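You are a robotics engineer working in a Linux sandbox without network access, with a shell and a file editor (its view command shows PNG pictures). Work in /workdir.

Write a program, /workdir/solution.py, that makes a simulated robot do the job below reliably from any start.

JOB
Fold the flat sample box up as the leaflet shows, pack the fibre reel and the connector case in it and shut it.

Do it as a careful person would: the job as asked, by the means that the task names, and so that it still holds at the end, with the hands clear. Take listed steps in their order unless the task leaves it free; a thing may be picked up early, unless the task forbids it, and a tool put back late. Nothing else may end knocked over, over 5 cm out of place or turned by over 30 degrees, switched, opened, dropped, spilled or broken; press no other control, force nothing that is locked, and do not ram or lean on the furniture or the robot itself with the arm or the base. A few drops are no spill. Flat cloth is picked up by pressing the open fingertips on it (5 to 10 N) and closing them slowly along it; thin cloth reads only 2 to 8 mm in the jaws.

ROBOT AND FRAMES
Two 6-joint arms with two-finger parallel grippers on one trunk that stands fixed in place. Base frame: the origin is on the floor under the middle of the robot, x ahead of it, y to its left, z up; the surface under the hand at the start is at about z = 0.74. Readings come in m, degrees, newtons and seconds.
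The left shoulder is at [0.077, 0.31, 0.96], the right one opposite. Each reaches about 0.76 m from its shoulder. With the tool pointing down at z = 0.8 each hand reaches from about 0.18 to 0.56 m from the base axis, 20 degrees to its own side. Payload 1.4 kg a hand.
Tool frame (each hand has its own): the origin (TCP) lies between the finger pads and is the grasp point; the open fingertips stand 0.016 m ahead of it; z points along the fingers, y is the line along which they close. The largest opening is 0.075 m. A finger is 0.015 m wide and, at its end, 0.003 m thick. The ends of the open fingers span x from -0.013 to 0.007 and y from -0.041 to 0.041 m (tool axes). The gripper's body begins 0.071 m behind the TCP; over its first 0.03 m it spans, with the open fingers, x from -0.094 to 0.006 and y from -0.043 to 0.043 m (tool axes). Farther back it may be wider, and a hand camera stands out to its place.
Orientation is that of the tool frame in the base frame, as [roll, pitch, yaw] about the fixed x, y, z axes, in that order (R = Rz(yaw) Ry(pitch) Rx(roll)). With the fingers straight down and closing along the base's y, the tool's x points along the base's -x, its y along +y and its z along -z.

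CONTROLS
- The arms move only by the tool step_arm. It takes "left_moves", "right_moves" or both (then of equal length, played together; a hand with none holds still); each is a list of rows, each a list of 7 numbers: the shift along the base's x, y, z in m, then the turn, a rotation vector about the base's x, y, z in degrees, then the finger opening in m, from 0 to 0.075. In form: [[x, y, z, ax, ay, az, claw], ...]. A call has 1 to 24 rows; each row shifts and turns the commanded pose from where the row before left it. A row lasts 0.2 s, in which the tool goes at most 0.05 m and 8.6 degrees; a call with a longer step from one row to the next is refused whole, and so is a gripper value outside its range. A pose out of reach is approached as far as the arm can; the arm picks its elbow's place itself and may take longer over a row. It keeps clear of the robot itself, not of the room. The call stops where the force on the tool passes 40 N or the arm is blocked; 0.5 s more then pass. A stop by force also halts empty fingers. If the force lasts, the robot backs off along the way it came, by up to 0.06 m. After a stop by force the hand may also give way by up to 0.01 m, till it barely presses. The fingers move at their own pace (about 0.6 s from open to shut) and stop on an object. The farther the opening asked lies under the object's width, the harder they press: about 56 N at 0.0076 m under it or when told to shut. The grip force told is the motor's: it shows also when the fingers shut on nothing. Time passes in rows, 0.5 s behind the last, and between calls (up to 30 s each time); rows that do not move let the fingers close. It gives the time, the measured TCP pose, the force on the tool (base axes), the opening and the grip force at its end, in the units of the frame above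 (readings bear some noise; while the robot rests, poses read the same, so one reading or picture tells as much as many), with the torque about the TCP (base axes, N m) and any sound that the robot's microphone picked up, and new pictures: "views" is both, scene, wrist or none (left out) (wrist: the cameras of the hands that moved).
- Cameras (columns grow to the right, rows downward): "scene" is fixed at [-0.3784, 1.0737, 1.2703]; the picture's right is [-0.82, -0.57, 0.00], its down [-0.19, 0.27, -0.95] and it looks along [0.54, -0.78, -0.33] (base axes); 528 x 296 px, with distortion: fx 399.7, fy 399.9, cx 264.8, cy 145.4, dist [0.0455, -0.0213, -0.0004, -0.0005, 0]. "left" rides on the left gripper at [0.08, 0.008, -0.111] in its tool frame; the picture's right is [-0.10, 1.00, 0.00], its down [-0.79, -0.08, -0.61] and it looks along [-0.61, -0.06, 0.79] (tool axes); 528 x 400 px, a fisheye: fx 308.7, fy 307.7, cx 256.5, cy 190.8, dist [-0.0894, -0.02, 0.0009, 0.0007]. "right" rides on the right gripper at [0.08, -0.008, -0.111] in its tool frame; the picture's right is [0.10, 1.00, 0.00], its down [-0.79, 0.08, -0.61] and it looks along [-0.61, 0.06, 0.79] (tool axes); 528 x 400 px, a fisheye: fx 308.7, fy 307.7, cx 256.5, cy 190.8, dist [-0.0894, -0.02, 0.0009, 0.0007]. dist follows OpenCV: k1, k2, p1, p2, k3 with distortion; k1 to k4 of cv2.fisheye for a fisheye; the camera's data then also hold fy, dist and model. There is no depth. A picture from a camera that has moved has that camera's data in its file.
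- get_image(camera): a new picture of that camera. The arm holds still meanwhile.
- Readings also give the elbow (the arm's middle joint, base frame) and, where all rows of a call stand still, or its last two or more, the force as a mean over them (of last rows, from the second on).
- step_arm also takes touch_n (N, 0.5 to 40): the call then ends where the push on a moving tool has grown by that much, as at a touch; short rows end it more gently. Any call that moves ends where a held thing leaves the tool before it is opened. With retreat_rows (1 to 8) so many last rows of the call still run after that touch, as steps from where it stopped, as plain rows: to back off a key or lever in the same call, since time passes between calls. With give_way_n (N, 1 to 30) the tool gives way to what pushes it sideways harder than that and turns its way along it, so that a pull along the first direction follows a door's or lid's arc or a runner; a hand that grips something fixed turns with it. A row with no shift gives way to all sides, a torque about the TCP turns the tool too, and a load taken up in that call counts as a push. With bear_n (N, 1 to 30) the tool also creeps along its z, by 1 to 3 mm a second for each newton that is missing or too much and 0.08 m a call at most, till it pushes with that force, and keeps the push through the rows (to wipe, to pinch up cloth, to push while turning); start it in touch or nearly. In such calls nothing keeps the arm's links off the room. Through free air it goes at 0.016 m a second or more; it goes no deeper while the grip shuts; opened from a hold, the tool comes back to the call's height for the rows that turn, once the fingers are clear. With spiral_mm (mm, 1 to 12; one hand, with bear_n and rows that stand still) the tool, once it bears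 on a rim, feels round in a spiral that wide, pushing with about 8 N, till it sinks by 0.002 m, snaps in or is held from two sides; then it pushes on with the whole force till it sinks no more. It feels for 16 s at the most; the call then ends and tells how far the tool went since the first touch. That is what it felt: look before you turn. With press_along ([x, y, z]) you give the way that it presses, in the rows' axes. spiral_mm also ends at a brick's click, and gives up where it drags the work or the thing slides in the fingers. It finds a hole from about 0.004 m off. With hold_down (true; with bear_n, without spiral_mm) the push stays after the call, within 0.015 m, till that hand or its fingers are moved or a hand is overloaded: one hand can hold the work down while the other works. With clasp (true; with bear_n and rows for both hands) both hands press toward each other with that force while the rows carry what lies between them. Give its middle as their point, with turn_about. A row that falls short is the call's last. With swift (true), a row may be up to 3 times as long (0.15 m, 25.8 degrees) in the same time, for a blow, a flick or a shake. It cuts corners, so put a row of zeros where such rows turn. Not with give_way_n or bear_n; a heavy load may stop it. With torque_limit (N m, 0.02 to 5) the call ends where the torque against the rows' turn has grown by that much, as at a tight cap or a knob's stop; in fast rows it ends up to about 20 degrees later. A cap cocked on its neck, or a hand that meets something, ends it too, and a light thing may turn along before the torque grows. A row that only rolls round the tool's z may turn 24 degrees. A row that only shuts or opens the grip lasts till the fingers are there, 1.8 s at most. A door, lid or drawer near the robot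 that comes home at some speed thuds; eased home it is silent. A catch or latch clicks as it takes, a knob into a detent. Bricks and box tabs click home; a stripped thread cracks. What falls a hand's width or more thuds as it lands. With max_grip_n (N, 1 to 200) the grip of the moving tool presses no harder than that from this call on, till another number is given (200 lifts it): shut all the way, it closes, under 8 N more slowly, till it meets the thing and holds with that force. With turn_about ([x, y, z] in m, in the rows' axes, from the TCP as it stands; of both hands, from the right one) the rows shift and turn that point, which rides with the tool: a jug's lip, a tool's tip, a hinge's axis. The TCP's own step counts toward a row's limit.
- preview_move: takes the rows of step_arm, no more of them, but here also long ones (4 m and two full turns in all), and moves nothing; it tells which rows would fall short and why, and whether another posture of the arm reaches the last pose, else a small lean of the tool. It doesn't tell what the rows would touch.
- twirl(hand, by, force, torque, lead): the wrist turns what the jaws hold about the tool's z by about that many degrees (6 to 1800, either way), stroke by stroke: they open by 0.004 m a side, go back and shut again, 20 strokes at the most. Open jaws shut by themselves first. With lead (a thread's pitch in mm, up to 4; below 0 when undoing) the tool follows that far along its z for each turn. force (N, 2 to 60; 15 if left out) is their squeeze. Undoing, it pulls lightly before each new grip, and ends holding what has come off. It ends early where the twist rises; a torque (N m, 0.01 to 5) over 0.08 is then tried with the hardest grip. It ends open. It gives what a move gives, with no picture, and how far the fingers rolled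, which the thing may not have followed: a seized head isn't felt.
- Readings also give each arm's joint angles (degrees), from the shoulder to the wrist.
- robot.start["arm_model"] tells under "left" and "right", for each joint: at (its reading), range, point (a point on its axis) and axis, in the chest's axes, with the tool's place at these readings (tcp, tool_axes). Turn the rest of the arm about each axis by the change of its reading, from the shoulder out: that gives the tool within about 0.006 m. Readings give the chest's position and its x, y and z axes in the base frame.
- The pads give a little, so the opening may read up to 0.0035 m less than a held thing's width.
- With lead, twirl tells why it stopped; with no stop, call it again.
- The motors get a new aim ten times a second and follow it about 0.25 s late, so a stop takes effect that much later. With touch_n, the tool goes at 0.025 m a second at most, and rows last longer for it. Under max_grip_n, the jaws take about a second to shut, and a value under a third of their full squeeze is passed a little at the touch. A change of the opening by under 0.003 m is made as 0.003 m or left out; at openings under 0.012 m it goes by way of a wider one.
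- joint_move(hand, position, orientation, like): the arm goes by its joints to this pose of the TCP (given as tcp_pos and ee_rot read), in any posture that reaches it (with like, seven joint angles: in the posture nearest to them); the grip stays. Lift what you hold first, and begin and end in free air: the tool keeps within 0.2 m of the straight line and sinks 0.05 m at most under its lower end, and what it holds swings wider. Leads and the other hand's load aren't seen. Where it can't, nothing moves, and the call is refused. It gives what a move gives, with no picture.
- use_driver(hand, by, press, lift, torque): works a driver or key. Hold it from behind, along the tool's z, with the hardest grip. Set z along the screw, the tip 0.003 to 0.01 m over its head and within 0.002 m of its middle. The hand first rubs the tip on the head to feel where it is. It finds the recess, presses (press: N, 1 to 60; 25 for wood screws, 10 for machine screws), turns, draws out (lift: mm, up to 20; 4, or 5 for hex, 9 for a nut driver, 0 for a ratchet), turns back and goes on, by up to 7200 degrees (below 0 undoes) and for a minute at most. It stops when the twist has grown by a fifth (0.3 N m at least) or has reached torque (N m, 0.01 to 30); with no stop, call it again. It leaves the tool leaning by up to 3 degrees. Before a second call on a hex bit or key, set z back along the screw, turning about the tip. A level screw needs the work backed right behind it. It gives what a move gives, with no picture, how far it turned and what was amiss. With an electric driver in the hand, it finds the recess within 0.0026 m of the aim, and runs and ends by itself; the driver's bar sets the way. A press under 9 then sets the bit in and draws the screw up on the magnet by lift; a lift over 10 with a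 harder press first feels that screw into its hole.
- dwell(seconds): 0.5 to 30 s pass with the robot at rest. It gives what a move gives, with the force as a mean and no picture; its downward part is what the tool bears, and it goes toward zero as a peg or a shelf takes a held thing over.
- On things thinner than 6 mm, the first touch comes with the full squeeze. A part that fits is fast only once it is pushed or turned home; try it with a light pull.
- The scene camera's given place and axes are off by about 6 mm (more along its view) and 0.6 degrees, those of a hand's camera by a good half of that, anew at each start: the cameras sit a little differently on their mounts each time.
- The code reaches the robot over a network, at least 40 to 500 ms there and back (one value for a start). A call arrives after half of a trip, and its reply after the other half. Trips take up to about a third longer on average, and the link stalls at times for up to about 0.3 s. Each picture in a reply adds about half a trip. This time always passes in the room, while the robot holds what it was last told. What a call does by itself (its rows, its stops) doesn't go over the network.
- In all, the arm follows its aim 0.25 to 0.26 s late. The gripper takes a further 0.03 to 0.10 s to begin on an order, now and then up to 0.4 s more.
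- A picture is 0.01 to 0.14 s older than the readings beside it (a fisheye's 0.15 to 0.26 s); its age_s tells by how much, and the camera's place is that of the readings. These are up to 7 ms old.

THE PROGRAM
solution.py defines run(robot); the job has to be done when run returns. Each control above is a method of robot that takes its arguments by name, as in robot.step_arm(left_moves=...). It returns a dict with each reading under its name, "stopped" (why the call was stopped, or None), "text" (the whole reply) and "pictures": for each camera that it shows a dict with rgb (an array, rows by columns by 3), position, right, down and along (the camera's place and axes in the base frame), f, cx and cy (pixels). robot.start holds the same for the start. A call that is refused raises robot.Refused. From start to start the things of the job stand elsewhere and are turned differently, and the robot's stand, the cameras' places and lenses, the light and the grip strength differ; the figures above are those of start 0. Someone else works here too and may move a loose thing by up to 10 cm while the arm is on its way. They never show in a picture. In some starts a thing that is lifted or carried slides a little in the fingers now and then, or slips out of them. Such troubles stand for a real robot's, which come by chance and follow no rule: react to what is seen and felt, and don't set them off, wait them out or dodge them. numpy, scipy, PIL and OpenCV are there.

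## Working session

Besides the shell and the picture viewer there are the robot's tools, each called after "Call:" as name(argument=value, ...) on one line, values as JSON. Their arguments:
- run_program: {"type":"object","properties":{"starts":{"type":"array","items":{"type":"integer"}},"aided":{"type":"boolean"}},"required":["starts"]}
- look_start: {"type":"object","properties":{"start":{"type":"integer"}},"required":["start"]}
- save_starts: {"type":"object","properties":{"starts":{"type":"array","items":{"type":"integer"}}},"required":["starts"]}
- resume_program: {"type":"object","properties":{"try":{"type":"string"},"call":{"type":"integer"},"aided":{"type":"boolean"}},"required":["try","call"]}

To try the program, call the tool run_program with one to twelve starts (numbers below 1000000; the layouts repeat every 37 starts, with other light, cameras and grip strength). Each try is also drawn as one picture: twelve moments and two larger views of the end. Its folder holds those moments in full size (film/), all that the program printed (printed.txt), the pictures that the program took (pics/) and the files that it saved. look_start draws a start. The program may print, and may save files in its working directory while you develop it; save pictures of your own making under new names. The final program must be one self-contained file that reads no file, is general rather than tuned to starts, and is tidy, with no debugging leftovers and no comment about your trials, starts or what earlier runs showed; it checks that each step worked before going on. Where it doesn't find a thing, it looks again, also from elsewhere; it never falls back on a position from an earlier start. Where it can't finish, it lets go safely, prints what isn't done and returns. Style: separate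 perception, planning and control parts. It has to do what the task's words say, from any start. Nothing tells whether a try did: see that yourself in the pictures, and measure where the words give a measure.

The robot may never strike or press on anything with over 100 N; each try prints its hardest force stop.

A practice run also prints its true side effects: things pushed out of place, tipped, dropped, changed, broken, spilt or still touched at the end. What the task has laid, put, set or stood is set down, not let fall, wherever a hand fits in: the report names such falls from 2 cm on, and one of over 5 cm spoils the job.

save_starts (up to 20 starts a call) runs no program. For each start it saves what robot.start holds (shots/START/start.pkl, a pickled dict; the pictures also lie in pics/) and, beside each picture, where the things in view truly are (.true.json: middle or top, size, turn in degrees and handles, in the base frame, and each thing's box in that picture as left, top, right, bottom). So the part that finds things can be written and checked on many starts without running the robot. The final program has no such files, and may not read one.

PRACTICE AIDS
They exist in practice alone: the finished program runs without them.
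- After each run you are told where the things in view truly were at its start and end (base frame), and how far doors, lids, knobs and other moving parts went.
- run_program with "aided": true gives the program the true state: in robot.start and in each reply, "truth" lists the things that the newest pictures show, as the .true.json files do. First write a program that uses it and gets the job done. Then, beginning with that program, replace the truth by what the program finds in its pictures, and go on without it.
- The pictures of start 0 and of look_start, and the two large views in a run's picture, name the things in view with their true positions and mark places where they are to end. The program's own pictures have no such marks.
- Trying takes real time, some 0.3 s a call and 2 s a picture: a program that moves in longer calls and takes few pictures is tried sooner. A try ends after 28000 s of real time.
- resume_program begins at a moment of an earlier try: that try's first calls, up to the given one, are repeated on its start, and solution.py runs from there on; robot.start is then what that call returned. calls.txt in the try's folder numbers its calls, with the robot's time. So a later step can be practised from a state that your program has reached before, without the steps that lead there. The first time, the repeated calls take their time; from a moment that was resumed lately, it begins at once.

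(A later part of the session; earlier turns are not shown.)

View /tmp/v1.png

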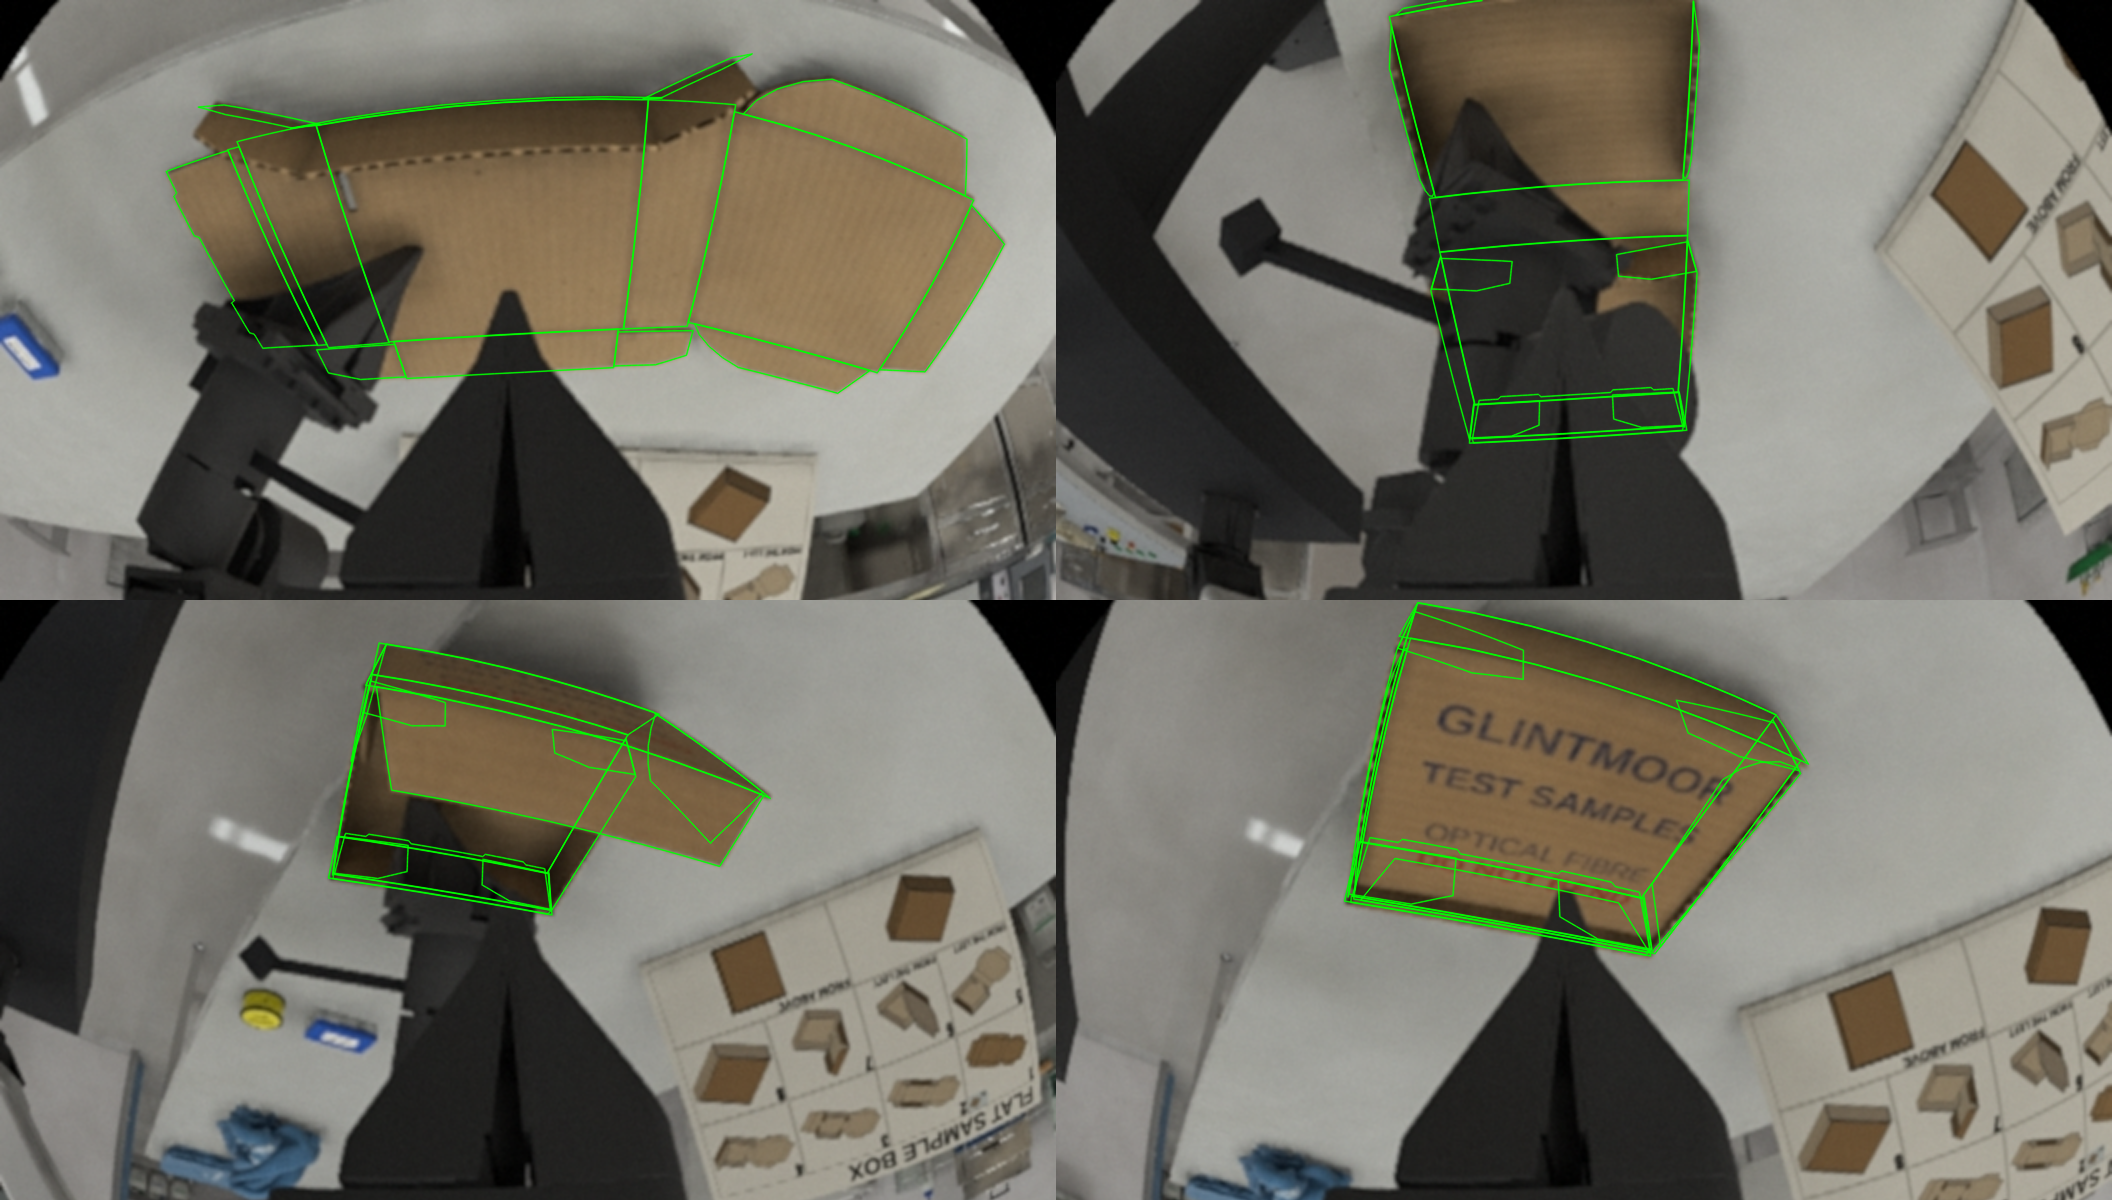

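View /tmp/v2.png

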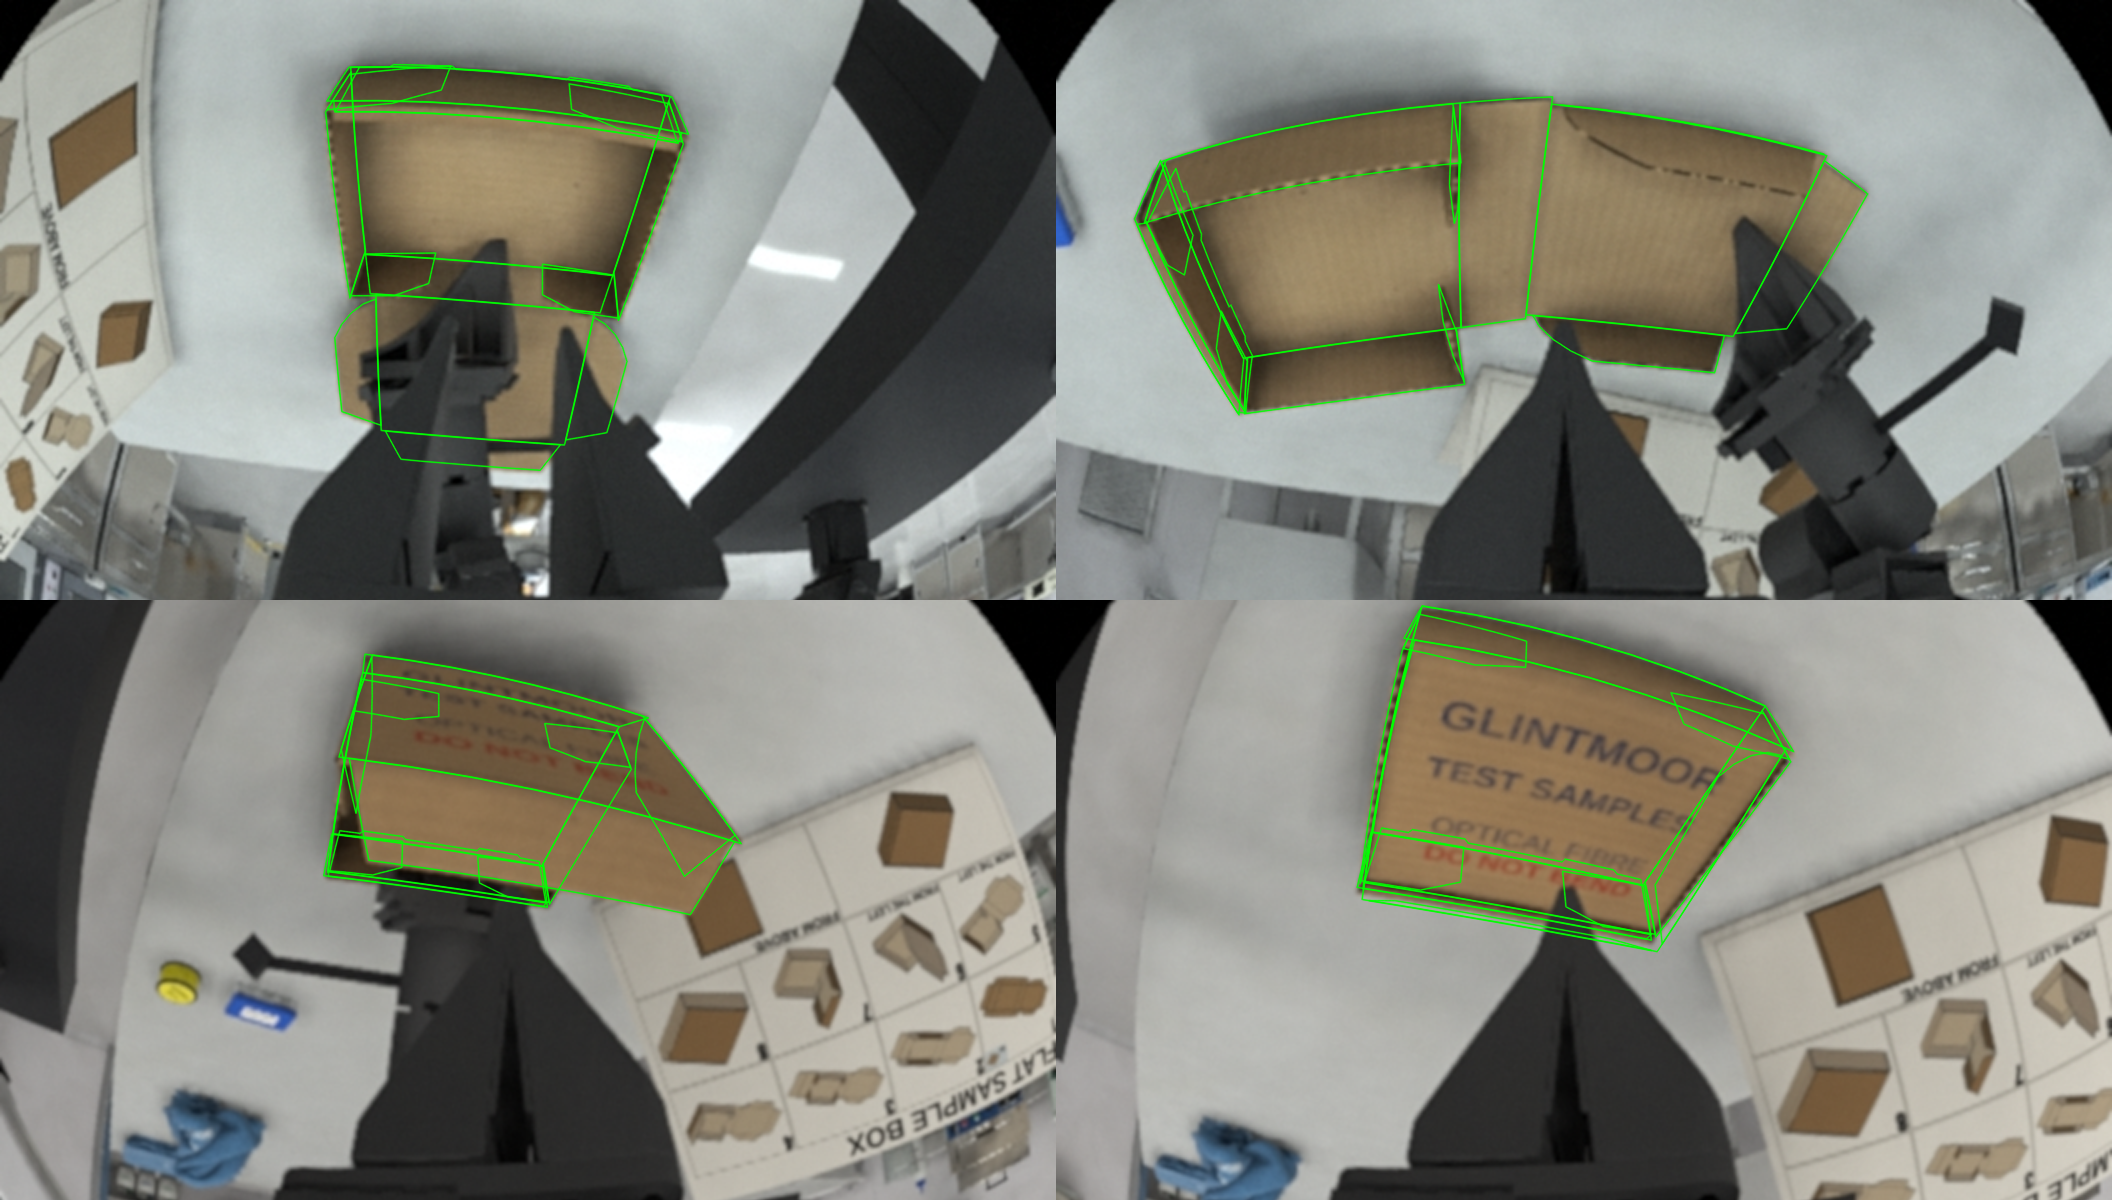

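```bash
cd /workdir; cat dev/ed.py; cat src/60_plan.py; cat src/64_steps.py
```

```text
def sub(f,a,b,n=1):
    s=open(f).read();assert a in s,(f,a);open(f,'w').write(s.replace(a,b,n))
def cut(f,a,b,new=''):
    s=open(f).read();i=s.index(a);j=s.index(b,i);open(f,'w').write(s[:i]+new+s[j:])
import glob
H,ARM,HULL,B,SEE,CAL,C,P,W,S,A,J=[(glob.glob(f'/workdir/src/{n}_*.py')+[''])[0] for n in '00 10 15 20 30 40 50 60 62 64 70 80'.split()]
L='/workdir/src/75_look.py'
TR='/workdir/src/35_track.py'
# ---------------------------------------------------------------------------
# Planning
# ---------------------------------------------------------------------------

HOVER = 0.06        # height from which the hands come down on their work
HOPELESS = -0.02   # leeway below which an option is not judged any further
AMPLE = 0.015       # leeway beyond which more is of no use


def stance(camera_side, lean=0, roll=0):
    """Tool orientation, fingers down. camera_side is the heading of the tool's x in degrees;
    lean tips the hand toward its camera, roll toward its +y finger."""
    return rz(camera_side) @ rx(180) @ ry(-lean) @ rx(roll)


def tilted(direction, angle, camera_side):
    """Tool orientation with the hand tipped by an angle toward a heading."""
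    return turn(rz(direction)[:, 1], np.radians(angle)) @ stance(camera_side)


def placed(point, rotation, at=(0, 0, TIP)):
    """Tool pose that puts its point `at` on a point."""
    return frame(np.asarray(point) - rotation @ at, rotation)


def lowest_corner(rotation):
    """The point of the shut fingertips that meets a level surface."""
    corners = np.array(list(product((-0.005, 0.007), (-0.003, 0.003), [TIP])))
    weights = np.exp(-(corners - corners[0]) @ rotation[2] / 0.0004)
    return weights @ corners / weights.sum()


def other(hand):
    return HANDS[hand == "left"]


def rest_pose(hand):
    return frame((0.31, 0.38 if hand == "left" else -0.38, 0.93), stance(180))


class Room:
    """Frames on the table's near edge and on the leaflet's foot, with x pointing away from the robot."""

    def __init__(self, edge, leaflet):
        self.edge, self.leaflet = edge, leaflet

    def inside(self, point):
        """How far a point lies inside the table's edge."""
        return (point - self.edge[:3, 3]) @ self.edge[:3, 0]

    def leaflet_gap(self, balls):
        x, y, z = apply(inv(self.leaflet), balls[:, :3]).T
        sides = np.array([0.47 * z - 0.88 * x, abs(y) - 0.215, z - 0.27])
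        return (norm(np.maximum(sides, 0), axis=0) + np.minimum(sides.max(0), 0) - balls[:, 3]).min()


class Item:
    """A thing to be packed: a block or a disc at a pose on the table."""

    SIZES = {"reel": np.array([0.054, 0.054, 0.026]), "case": np.array([0.081, 0.047, 0.024])}

    def __init__(self, name, pose):
        self.name, self.pose, self.size = name, pose, self.SIZES[name]

    def gap(self, balls):
        local = carried(inv(self.pose), balls)
        return gap_to_block(local, self.size * (-0.5, -0.5, 0), self.size * (0.5, 0.5, 1))

    def balls(self, pose):
        """Balls that fill the item at a pose."""
        if self.name == "reel":
            spots = [0.015 * rz(angle)[:2, 0] for angle in range(0, 360, 60)]
        else:
            spots = product((-0.031, -0.01, 0.01, 0.031), (-0.014, 0.014))
        return carried(pose, np.array([(x, y, 0.012, 0.012) for x, y in spots]))

    def gap_to_outline(self, points):
        """Distance in plan to the convex outline of some points."""
        borders = ConvexHull(points[:, :2]).equations
        reach = 0.027 if self.name == "reel" else abs(borders[:, :2] @ self.pose[:2, :2]) @ self.size[:2] / 2
        return (borders[:, :2] @ self.pose[:2, 3] + borders[:, 2] - reach).max()


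class Reach:
    """What one hand would do at some goals: its leeway and the room that its arm would take."""

    def __init__(self, hand, leeway, balls=None, sent=None, share=1.0, stretch=0.0):
        self.hand, self.leeway, self.balls, self.sent = hand, leeway, balls, sent
        self.share, self.stretch = share, stretch

    def leeway_to(self, reach):
        return min(gap_between(self.balls, reach.balls) - 0.008, gap_between(self.sent, reach.sent) - 0.02)


class Planner:
    """Chooses stances and ways that keep clear of the robot, the room and the box."""

    def __init__(self, rig, room, box):
        self.rig, self.room, self.box = rig, room, box
        self.items = {}

    def leeway(self, balls, sent, box, touched):
        gaps = [gap_to_block(sent, *BODY_BLOCKS.transpose(1, 0, 2)[:, :, None]) - 0.02,
                self.room.leaflet_gap(balls) - 0.012,
                (balls[BULK, 2] - balls[BULK, 3]).min() - TABLE_Z - 0.004,
                box.gap(balls[BULK]), 2 * box.gap(balls[FINGERS], touched)]
        gaps += [item.gap(balls) for name, item in self.items.items() if name not in touched]
        return min(gaps)

    def reach(self, hand, goals, box=None, touched=()):
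        """Judge goals for one hand; `touched` names what its fingers are meant to meet."""
        model, leeway, share = self.rig.model(hand), 1.0, 1.0
        joints = []
        for goal in goals:
            joints.append(model.joints(goal.pose))
            leeway = min(leeway, 0.0015 * (joint_room(joints[-1]) - 2))
            if leeway < 0:
                return Reach(hand, leeway - 0.05)
        for goal in goals[:1] + goals[1:][-1:]:
            leeway = min(leeway, 0.003 * (joint_room(model.joints(frame(HOVER * UP) @ goal.pose)) - 1))
        balls, guarded = [], []
        for goal, q in zip(goals, joints):
            strain, given = strain_for(hand, q, goal.wrench)
            balls.append(model.hull(q, goal.width))
            sent = hull(hand, q + strain, goal.width)
            guarded += [sent[GUARDED], balls[-1][GUARDED]]
            leeway = min(leeway, 0.003 * joint_room(q + strain),
                         self.leeway(balls[-1], sent, goal.box or box or self.box, touched))
            share = min(share, given)
            if leeway < HOPELESS:
                return Reach(hand, leeway)
        stretch = max(0, 60 - np.degrees(min(q[2] for q in joints)))
        return Reach(hand, leeway, np.concatenate(balls), np.concatenate(guarded), share, stretch)

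    def parked(self, hand):
        """The room that a hand takes where it is."""
        servo = self.rig.servos[hand]
        balls = self.rig.model(hand).hull(servo.q, servo.width)
        sent = hull(hand, servo.q + servo.strain, servo.width)
        return Reach(hand, 1.0, balls, np.r_[balls[GUARDED], sent[GUARDED]])

    @staticmethod
    def worth(reach, cost, beside=None):
        leeway = reach.leeway
        if beside is not None and reach.balls is not None:
            leeway = min(leeway, reach.leeway_to(beside))
        return min(leeway, AMPLE) + 3 * min(leeway, 0) - cost

    def ranked(self, hand, options, box=None, touched=(), beside=None):
        """Options (anything with key goals and a cost) as (worth, option, reach), best first."""
        judged = [(option, self.reach(hand, option.keys(), box, touched)) for option in options]
        ranking = [(self.worth(reach, option.cost + 0.03 * (1 - reach.share) + option.FINE * reach.stretch, beside),
                    option, reach) for option, reach in judged]
        return sorted(ranking, key=lambda entry: -entry[0])

    def best_pair(self, firsts, seconds, cost=lambda a, b: 0):
        """The best two options, one from each ranking, that can be carried out side by side."""
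        best = (-np.inf, None, None)
        for worth_a, a, reach_a in firsts:
            for worth_b, b, reach_b in seconds:
                bound = min(worth_a, worth_b) + 0.3 * max(worth_a, worth_b) - cost(a, b)
                if bound > best[0] and reach_a.balls is not None and reach_b.balls is not None:
                    apart = reach_a.leeway_to(reach_b)
                    worth = bound + min(apart - AMPLE, 0) + 3 * min(apart, 0)
                    if worth > best[0]:
                        best = (worth, a, b)
        return best

    def viewpoints(self, hand, focus, groups, stances):
        """Poses from which a hand's camera looks at a focus, as (share seen of some groups of points,
        goal, joint angles). A stance is (camera side, lean, roll, distance)."""
        rig, beside, found = self.rig, self.parked(other(hand)), []
        lens = rig.first_pictures[hand]
        for camera, lean, roll, distance in stances:
            goal = Goal(placed(focus, stance(camera, lean, roll), (-0.008, 0, distance)), rig.servos[hand].width)
            q = rig.model(hand).joints(goal.pose)
            if joint_room(q) < 4:
                continue
            balls = rig.model(hand).hull(q, goal.width)
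            if min(self.leeway(balls, balls, self.box, ()), Reach(hand, 1, balls, balls[GUARDED]).leeway_to(beside)) < 0.012:
                continue
            view = inv(rig.camera(hand, q))
            balls = carried(view, np.r_[balls, beside.balls])
            balls = balls[norm(balls[:, :3], axis=1) > balls[:, 3] + 0.03]
            shares = []
            for points in groups:
                points = apply(view, points)
                along = balls[:, :3] @ (points / norm(points, axis=1)[:, None]).T
                hit = (along > 0) & ((balls[:, :3] ** 2).sum(1)[:, None] - along ** 2 < balls[:, 3:] ** 2)
                shares.append((lens.shows(lens.project(points), 8) & ~(hit & (along < norm(points, axis=1))).any(0)).mean())
            found.append((np.mean(shares), goal, q))
        return found

    def route(self, hand, end, width):
        """Joint angles by way of which a hand gets to the angles `end`, and the leeway that they lack."""
        model, start = self.rig.model(hand), self.rig.servos[hand].aim
        beside = self.parked(other(hand))

        def raised(q, height):
            pose = model.tool(q)
            inward = np.r_[sided(hand, frame(JOINT_POINTS[0]))[:2, 3] - pose[:2, 3], 0]
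            higher = [model.joints(frame(height * UP + share * inward) @ pose) for share in (0, 0.07, 0.15)]
            return next((angles for angles in higher if joint_room(angles) > 1), q)

        def free(q):
            balls = model.hull(q, width)
            here = Reach(hand, 1.0, balls, balls[GUARDED])
            return min(self.leeway(balls, balls, self.box, ()), self.box.gap(balls), here.leeway_to(beside),
                       (balls[FINGERS, 2] - balls[FINGERS, 3]).min() - TABLE_Z)

        def lack(way):
            joints = spread_out([start, *way, end], np.radians(4))
            tips = np.array([model.tool(q)[:3, 3] for q in joints])
            wanted = np.minimum(ends + 0.25 * cdist(tips, tips[[0, -1]]) - 0.003, 0.02).min(1)
            return max(need - free(q) for need, q in zip(wanted, joints))

        ends = np.array([free(start), free(end)])
        rest = model.joints(rest_pose(hand))
        ways = [[]] + [[raised(start, height), raised(end, height)] for height in (0.05, 0.11, 0.17)]
        for height in (0.04, 0.12):
            first, last = raised(start, height), raised(end, height)
            ways += [[first, np.r_[first[:5], last[5]], last], [first, np.r_[last[:5], first[5]], last],
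                     [first, np.r_[rest[:5], first[5]], np.r_[rest[:5], last[5]], last]]
        best = ([], np.inf)
        for way in ways:
            best = min(best, (way + [end], lack(way)), key=lambda entry: entry[1])
            if best[1] <= 0:
                break
        return best[0], max(best[1], -ends[1])


GOOD = 0.012            # worth of a plan that needs no bettering


class Plan:
    """A stroke of one hand, with the hold that the other hand keeps meanwhile."""

    def __init__(self, worth=-1.0, stroke=None, hold=None):
        self.worth, self.stroke, self.hold = worth, stroke, hold
        self.rock = self.horn = None

    def spring(self, box):
        """Tell the holds on the lid how far it stands off the table until they press it."""
        for hold in (self.rock, self.hold):
            local = apply(inv(box.rocked().pose @ box.motions["lid"]), hold.spot) if hold else (0, 0)
            if local[1] > LID_Y:
                hold.sprung = box.on("lid", *local[:2]) - hold.spot
        return self


class Tactics:
    """Plans the steps of the folding: which hand does what, and where the box has to lie for it."""

    def __init__(self, planner):
        self.planner = planner

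    def together(self, box, strokes, touched, spots, press, slack, present=None, hands=HANDS, held=("lid",)):
        """The best stroke and hold, by either hand; `slack` is how far aside the hold may be."""
        planner, best = self.planner, Plan()
        spots = [spot for spot in spots if planner.room.inside(spot) > 0.02]

        def cost(stroke, hold):
            return 0.3 * max(0, abs(apply(inv(stroke.crease), hold.spot)[1]) - slack)

        for hand in hands:
            firsts = planner.ranked(hand, strokes(hand), box, touched)[:8]
            if firsts and 1.3 * firsts[0][0] > best.worth and firsts[0][0] > -0.02 and spots:
                seconds = planner.ranked(other(hand), Hold.options(other(hand), spots, press), box, held)[:30]
                if present and present.hand != hand:
                    seconds += [(worth + 0.004, *rest) for worth, *rest in planner.ranked(other(hand), [present], box, held)]
                best = max(best, Plan(*planner.best_pair(firsts, seconds, cost)), key=lambda plan: plan.worth)
        return best

    def level_stroke(self, way, box, name, touched, slack, present, spots=None, press=15.0, hands=HANDS, **details):
        length, width, alongs, levers, asides = FOLDS[kind(name)]
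        spots = spots or [apply(box.crease(name, aside), (lever, 0, CARD / 2)) for lever in levers for aside in asides]

        def strokes(hand):
            return [option for along in alongs
                    for option in way.options(hand, box.crease(name, along), length, CREASE_MOMENT * width, **details)]

        return self.together(box, strokes, touched, spots, press, slack, present, hands)

    def prise(self, box, name, present=None):
        plan = self.level_stroke(Prise, box, name, ["lid", "flap"], 0.015, present, press=14)
        if plan.stroke and self.planner.room.inside(apply(plan.stroke.crease, (-plan.stroke.length, 0, 0))) < 0.025:
            return Plan()
        return plan

    def lift(self, box, name, present=None):
        return self.level_stroke(Lift, box, name, ["lid", "flap"], 0.05, present)

    def pinch(self, box, name, present=None):
        """A pinch. A panel of the floor is first raised off the table by a press on the lid.
        The front wall is taken by the inner wall, and the floor is held while it is turned up."""
        length, _, alongs, levers, asides = FOLDS[kind(name)]
        panel, root, touched = ("inner", 0.0498, ["rim", "inner"]) if name == "front" else (name, 0, [])
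        rocks = PANELS[name][0] == "floor"
        lying = box.sagged().rocked() if rocks else box

        def strokes(hand):
            return [option for along in alongs for option in Pinch.options(
                hand, box.crease(panel, along), length - root,
                start=box.angle(panel), root=root, rocking=lying.pose @ inv(box.pose))]

        if not rocks:
            return max((Plan(*self.planner.ranked(hand, strokes(hand), box, [name, "lid"])[0][:2]) for hand in HANDS),
                       key=lambda plan: plan.worth)
        hands = ["right" if box.pose[1, 1] > 0 else "left"]
        spots = [lying.on("lid", x, y) for x in (-0.04, 0, 0.04) for y in (0.16, 0.19)]
        plan = self.together(box, strokes, [name] + touched, spots, 6, 1.0, None, hands)
        plan.rock, plan.hold = plan.hold, None
        if plan.stroke and root:
            hand, spots = plan.rock.hand, [box.point(x, y) for x in asides for y in (-0.01, 0.02)]
            beside = self.planner.reach(plan.stroke.hand, plan.stroke.keys()[3:], box, [name] + touched)
            worth, plan.hold, _ = self.planner.ranked(hand, Hold.options(hand, spots, 12), box, ["lid"], beside)[0]
            plan.worth = min(plan.worth, worth + 0.004)
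        return plan.spring(box)

    @staticmethod
    def laid(box, name):
        """The box as it lies when the parent of a panel is pressed onto the table."""
        return box.sagged().rocked() if PANELS[name][0] == "lid" else box

    def sweep(self, box, name, present=None):
        touched = [name] + [child for child, panel in PANELS.items() if panel[0] == name]
        return self.level_stroke(Sweep, self.laid(box, name), name, touched, 0.09, present).spring(box)

    def roll(self, box, name, present=None):
        spots = [box.point(x, y) for x in (-0.035, 0, 0.035) for y in (0.03, 0.05)]
        touched = ["front", "rim", "inner", ("front ear", 1), ("front ear", -1)]
        return self.level_stroke(Roll, box, name, touched, 0.06, present, spots, 12)

    def lid_strokes(self, way, hand, box):
        _, width, alongs, _, _ = FOLDS["back"]
        length = WALL + 0.005 if way is Raise else 0.085
        return [option for along in alongs for option in way.options(
            hand, box.crease("back", along), length, CREASE_MOMENT * width, box=box)]

    def raise_back(self, box, name, present=None):
        spots = [box.point(x, y) for x in (-0.035, 0, 0.035) for y in (-0.015, 0.01)]
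        return self.together(box.folded({"back": 90, "lid": 35}), lambda hand: self.lid_strokes(Raise, hand, box),
                             BACK_PARTS + SIDES, spots, 13, 0.09, present, held=[])

    def shut(self, box, name, present=None):
        planner, hand = self.planner, "left" if box.pose[1, 1] > 0 else "right"
        if box.angle("back") < 20:
            box = box.folded({"back": 35, "lid": 32})
        horns = [option for along in (0, -0.025, 0.025) for option in Shoehorn.options(other(hand), box.crease("back", along))]
        worth, stroke, horn = planner.best_pair(
            planner.ranked(hand, self.lid_strokes(Shut, hand, box), box, BACK_PARTS + SIDES)[:10],
            planner.ranked(other(hand), horns, box, FRONT_PARTS + BACK_PARTS)[:10],
            lambda a, b: 0.15 * norm(a.crease[:3, 3] - b.crease[:3, 3]) + 0.05 * abs(apply(inv(box.pose), b.crease[:3, 3])[0]))
        plan = Plan(max(worth, -1), stroke, horn and horn.hold())
        plan.horn = horn
        return plan

    def tuck(self, box, name, present=None):
        crease = box.folded({("side", name[1]): 85}).crease(name, -0.012 * name[1])
        spots = [box.point(x, y) for x in (-0.04, 0.04) for y in [-0.04, 0.04] + [-0.145] * (box.angle("front") < 5)]
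        spots += [box.point(x, 0.1) for x in (-0.04, 0.04) if box.angle("back") < 5]
        return self.together(box, lambda hand: Tuck.options(hand, crease, 0.04, CREASE_MOMENT * 0.038),
                             [name, ("side", name[1])], spots, 12, 1.0, present)

    def worth(self, box, steps, enough):
        """The worth of the poorest of some steps (planning method, panel), if it is above `enough`."""
        least = 1.0
        for method, name in steps:
            least = min(least, method(box, name).worth)
            if least <= enough:
                break
        return least

    def clearance(self, box):
        """How far the box keeps from the leaflet and the robot."""
        points = np.pad(box.corners(), ((0, 0), (0, 1)))
        gaps = [self.planner.room.leaflet_gap(points), gap_to_block(points, *BODY_BLOCKS[1])]
        high = points[points[:, 2] > TABLE_Z + 0.03]
        gaps += [gap_to_block(high, BODY_BLOCKS[0][0] - 0.03 * UP, BODY_BLOCKS[0][1])] if len(high) else []
        return min(gaps)

    def room_for(self, box):
        """How far the box keeps from all things around and from falling off the table."""
        room, corners = self.planner.room, box.corners()
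        gaps = [self.clearance(box), room.inside(box.middle()) - 0.03]
        return min(gaps + [item.gap_to_outline(corners) for item in self.planner.items.values()])

    def way_to(self, box, pose):
        """Poses of the box on its way to another pose."""
        middle = frame(apply(inv(box.pose), box.middle()) * (1, 1, 0))
        count = int(max(norm(pose[:3, 3] - box.pose[:3, 3]) / 0.02,
                        np.degrees(abs(wrap(heading(pose) - heading(box.pose)))) / 5)) + 2
        return [blend(box.pose @ middle, pose @ middle, t) @ inv(middle) for t in np.linspace(0, 1, count)]

    @staticmethod
    def walls(box):
        """The walls by which the box can be taken."""
        walls = [("side", s) for s in (1, -1) if 35 < box.angle(("side", s)) < 110]
        return walls + ["front"] * (box.angle("rim") + box.angle("inner") > 160)

    def mover(self, box, pose):
        """The best way to bring the box to a pose: by a standing wall if there is one, else by dragging."""
        planner, poses = self.planner, self.way_to(box, pose)
        walls = self.walls(box)
        clear = min(self.room_for(box.at(on_way)) for on_way in poses)
        if clear < min(0.012, self.room_for(box) - 0.003):
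            return -1.0, None
        if walls:
            ranking = [self.carries(hand, [option for wall in walls for option in Carry.options(hand, box, wall, poses)], box)[0]
                       for hand in HANDS]
            return max(ranking, key=lambda entry: entry[0])[:2]
        turning = abs(wrap(heading(pose) - heading(box.pose))) > 0.02
        spots = [(0, 0.05), (0, 0), (0, 0.095)]
        if turning:
            spots = list(product((-0.104, 0.104), [-0.1, 0.098] + [0.2] * (box.angle("lid") < 3)))
        paths = [np.array([apply(on_way, (*spot, CARD)) for on_way in poses]) for spot in spots]
        paths = [path for path in paths if planner.room.inside(path).min() > 0.02]
        left, right = (planner.ranked(hand, Drag.options(hand, paths), box)[:25] for hand in HANDS)
        if turning:
            worth, *drags = planner.best_pair(left, right, lambda a, b: 0.05 * max(0, 0.3 - norm(a.spot - b.spot)))
        else:
            worth, *drags = max(left + right, key=lambda entry: entry[0], default=(-1, None))[:2]
        return max(worth, -1), Slide(poses, *drags)

    def carries(self, hand, options, box):
        return self.planner.ranked(hand, options, box, SIDES + ["front", "rim", "inner"])

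    def square(self, box, name, present=None):
        """A grip on a wall that sets it upright."""
        ranking = [self.carries(hand, Carry.options(hand, box, name, [box.pose]), box)[0] for hand in HANDS]
        return Plan(*max(ranking, key=lambda entry: entry[0])[:2])

    def place_for(self, box, steps, focus):
        """Where the box should lie for some steps, as the move that brings it there (None to stay)."""
        best = (self.worth(box, steps, -1) + 0.002 + min(0, self.room_for(box) - 0.01), None)
        yaw = heading(box.pose)
        yaws = [np.pi * round(yaw / np.pi) + np.radians(off) for off in (0, 22, -22, 45, -45, 68, -68)]
        if not self.walls(box):
            yaws = [yaw] + [each for each in yaws if abs(each - yaw) > 0.15]
        poses = [on_table(x, y, yaw) @ frame((-focus[0], -focus[1], 0))
                 for yaw in yaws for x in np.arange(0.26, 0.52, 0.03) for y in (-0.12, -0.05, 0.02, 0.09, 0.16, 0.23)]

        def effort(pose):
            x, y, _ = apply(pose, (*focus, 0))
            return (0.01 * norm(pose[:3, 3] - box.pose[:3, 3]) + 0.02 * np.hypot(x - 0.38, 0.5 * (y - 0.02))
                    + 0.005 * abs(np.sin(heading(pose))) + 0.002 * (not self.walls(box) and abs(wrap(heading(pose) - yaw)) > 0.02))

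        for pose in sorted(poses, key=effort):
            if best[0] > GOOD - effort(pose):
                break
            room = self.room_for(box.at(pose))
            if room > 0.012:
                loss = effort(pose) + 0.3 * max(0, 0.03 - room)
                worth = self.worth(box.at(pose), steps, best[0] + loss) - loss
                if worth > best[0]:
                    ease, move = self.mover(box, pose)
                    if min(worth, ease + 0.004) > best[0]:
                        best = (min(worth, ease + 0.004), move)
        return best

    def transfer(self, item, targets):
        """The best way to bring an item to one of some (pose, cost) targets; None if there is none."""
        planner, ranking = self.planner, []
        for hand in HANDS:
            grasps = [Transfer(hand, item, grasp, item.pose, cost) for grasp, cost in Transfer.grasps(item)]
            grasps = [entry[1] for entry in planner.ranked(hand, grasps, None, [item.name])[:8] if entry[0] > -0.03]
            options = [Transfer(hand, item, each.grasp, target, each.cost + cost) for each in grasps for target, cost in targets]
            ranking += planner.ranked(hand, options, None, [item.name])[:12]
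        best = (-0.06, None)
        vias = [None] + [self.planner.box.point(*(0.17 * rz(angle)[:2, 0]), 0) for angle in range(0, 360, 45)]
        for worth, move, _ in sorted(ranking, key=lambda entry: -entry[0]):
            for via in vias:
                if worth > best[0] + 0.004:
                    cost, way = self.carrying_way(move, via, worth - best[0])
                    if way:
                        best, move.way = (worth - cost, move), way
        return best[1]

    def draw_near(self, item):
        """The best way to slide an item toward the right shoulder by a press on its top; None if there is none."""
        planner, options = self.planner, []
        toward = np.degrees(np.arctan2(-0.3 - item.pose[1, 3], 0.06 - item.pose[0, 3]))
        ends = [apply(item.pose, (x * item.size[0], 0, item.size[2])) for x in ((-0.25, 0.25) if item.name == "case" else (0,))]
        for swerve, length in product((0, 30, -30, 60, -60), (0.12, 0.08)):
            shift = length * rz(toward + swerve)[:, 0]
            loads = np.concatenate([item.balls(frame(share * shift) @ item.pose) for share in np.linspace(0.2, 1, 5)])
            gaps = [each.gap(loads) for each in planner.items.values() if each is not item]
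            if min(gaps + [planner.box.gap(loads), planner.room.inside(item.pose[:3, 3] + shift) - 0.05]) > 0.01:
                options += [Drag("right", max(ends, key=lambda end: end @ shift) + np.outer((0, 1), shift), tilted(toward, angle, toward + camera),
                                 0.0001 * (angle + abs(swerve)) - 0.1 * length)
                            for angle, camera in product((10, 25, 35, 43), (0, 90, -90, 180))]
        return next((drag for worth, drag, _ in planner.ranked("right", options, None, [item.name]) if worth > -0.03), None)

    def carrying_way(self, move, via, limit):
        """Poses on which an item is carried as low as can be, and their cost; no poses if that passes a limit."""
        planner, item, model = self.planner, move.item, self.planner.rig.model(move.hand)
        ends = [item.pose[:3, 3] * (1, 1, 0), move.target[:3, 3] * (1, 1, 0)]
        points = spread_out(np.array(ends[:1] + [via * (1, 1, 0)] + ends[1:] if via is not None else ends), 0.015)
        poses = [frame(point + TABLE_Z * UP, blend(item.pose, move.target, t)[:3, :3])
                 for point, t in zip(points, np.linspace(0, 1, len(points)))]

        def clear(pose, height):
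            q = model.joints(move.goal(pose, 0, height).pose)
            if joint_room(q) < 1:
                return False
            hand, load = model.hull(q, item.size[1]), item.balls(frame(height * UP) @ pose)
            gaps = [planner.leeway(hand, hand, planner.box, [item.name]), planner.box.gap(load), planner.room.leaflet_gap(load)]
            return min(gaps + [each.gap(load) for each in planner.items.values() if each is not item]) > 0.004

        heights, cost = [], 0.0 if via is None else 0.002
        for pose in poses:
            heights.append(next((height for height in (0.014, 0.04, 0.056, 0.09, 0.13, 0.18) if clear(pose, height)), 9))
            cost += 0.02 * max(0, heights[-1] - 0.056) + 0.002 * (planner.room.inside(pose[:3, 3]) < 0.02)
            if cost > limit:
                return cost, []
        heights = maximum_filter1d(heights, 5)
        joints = [model.joints(move.goal(pose, 0, height).pose) for pose, height in zip(poses, heights)]
        if min(map(joint_room, joints)) < 0.5 or abs(np.diff(joints, axis=0)).max() > 1.0:
            return cost, []
        return cost, [frame(height * UP) @ pose for pose, height in zip(poses, heights)]
```

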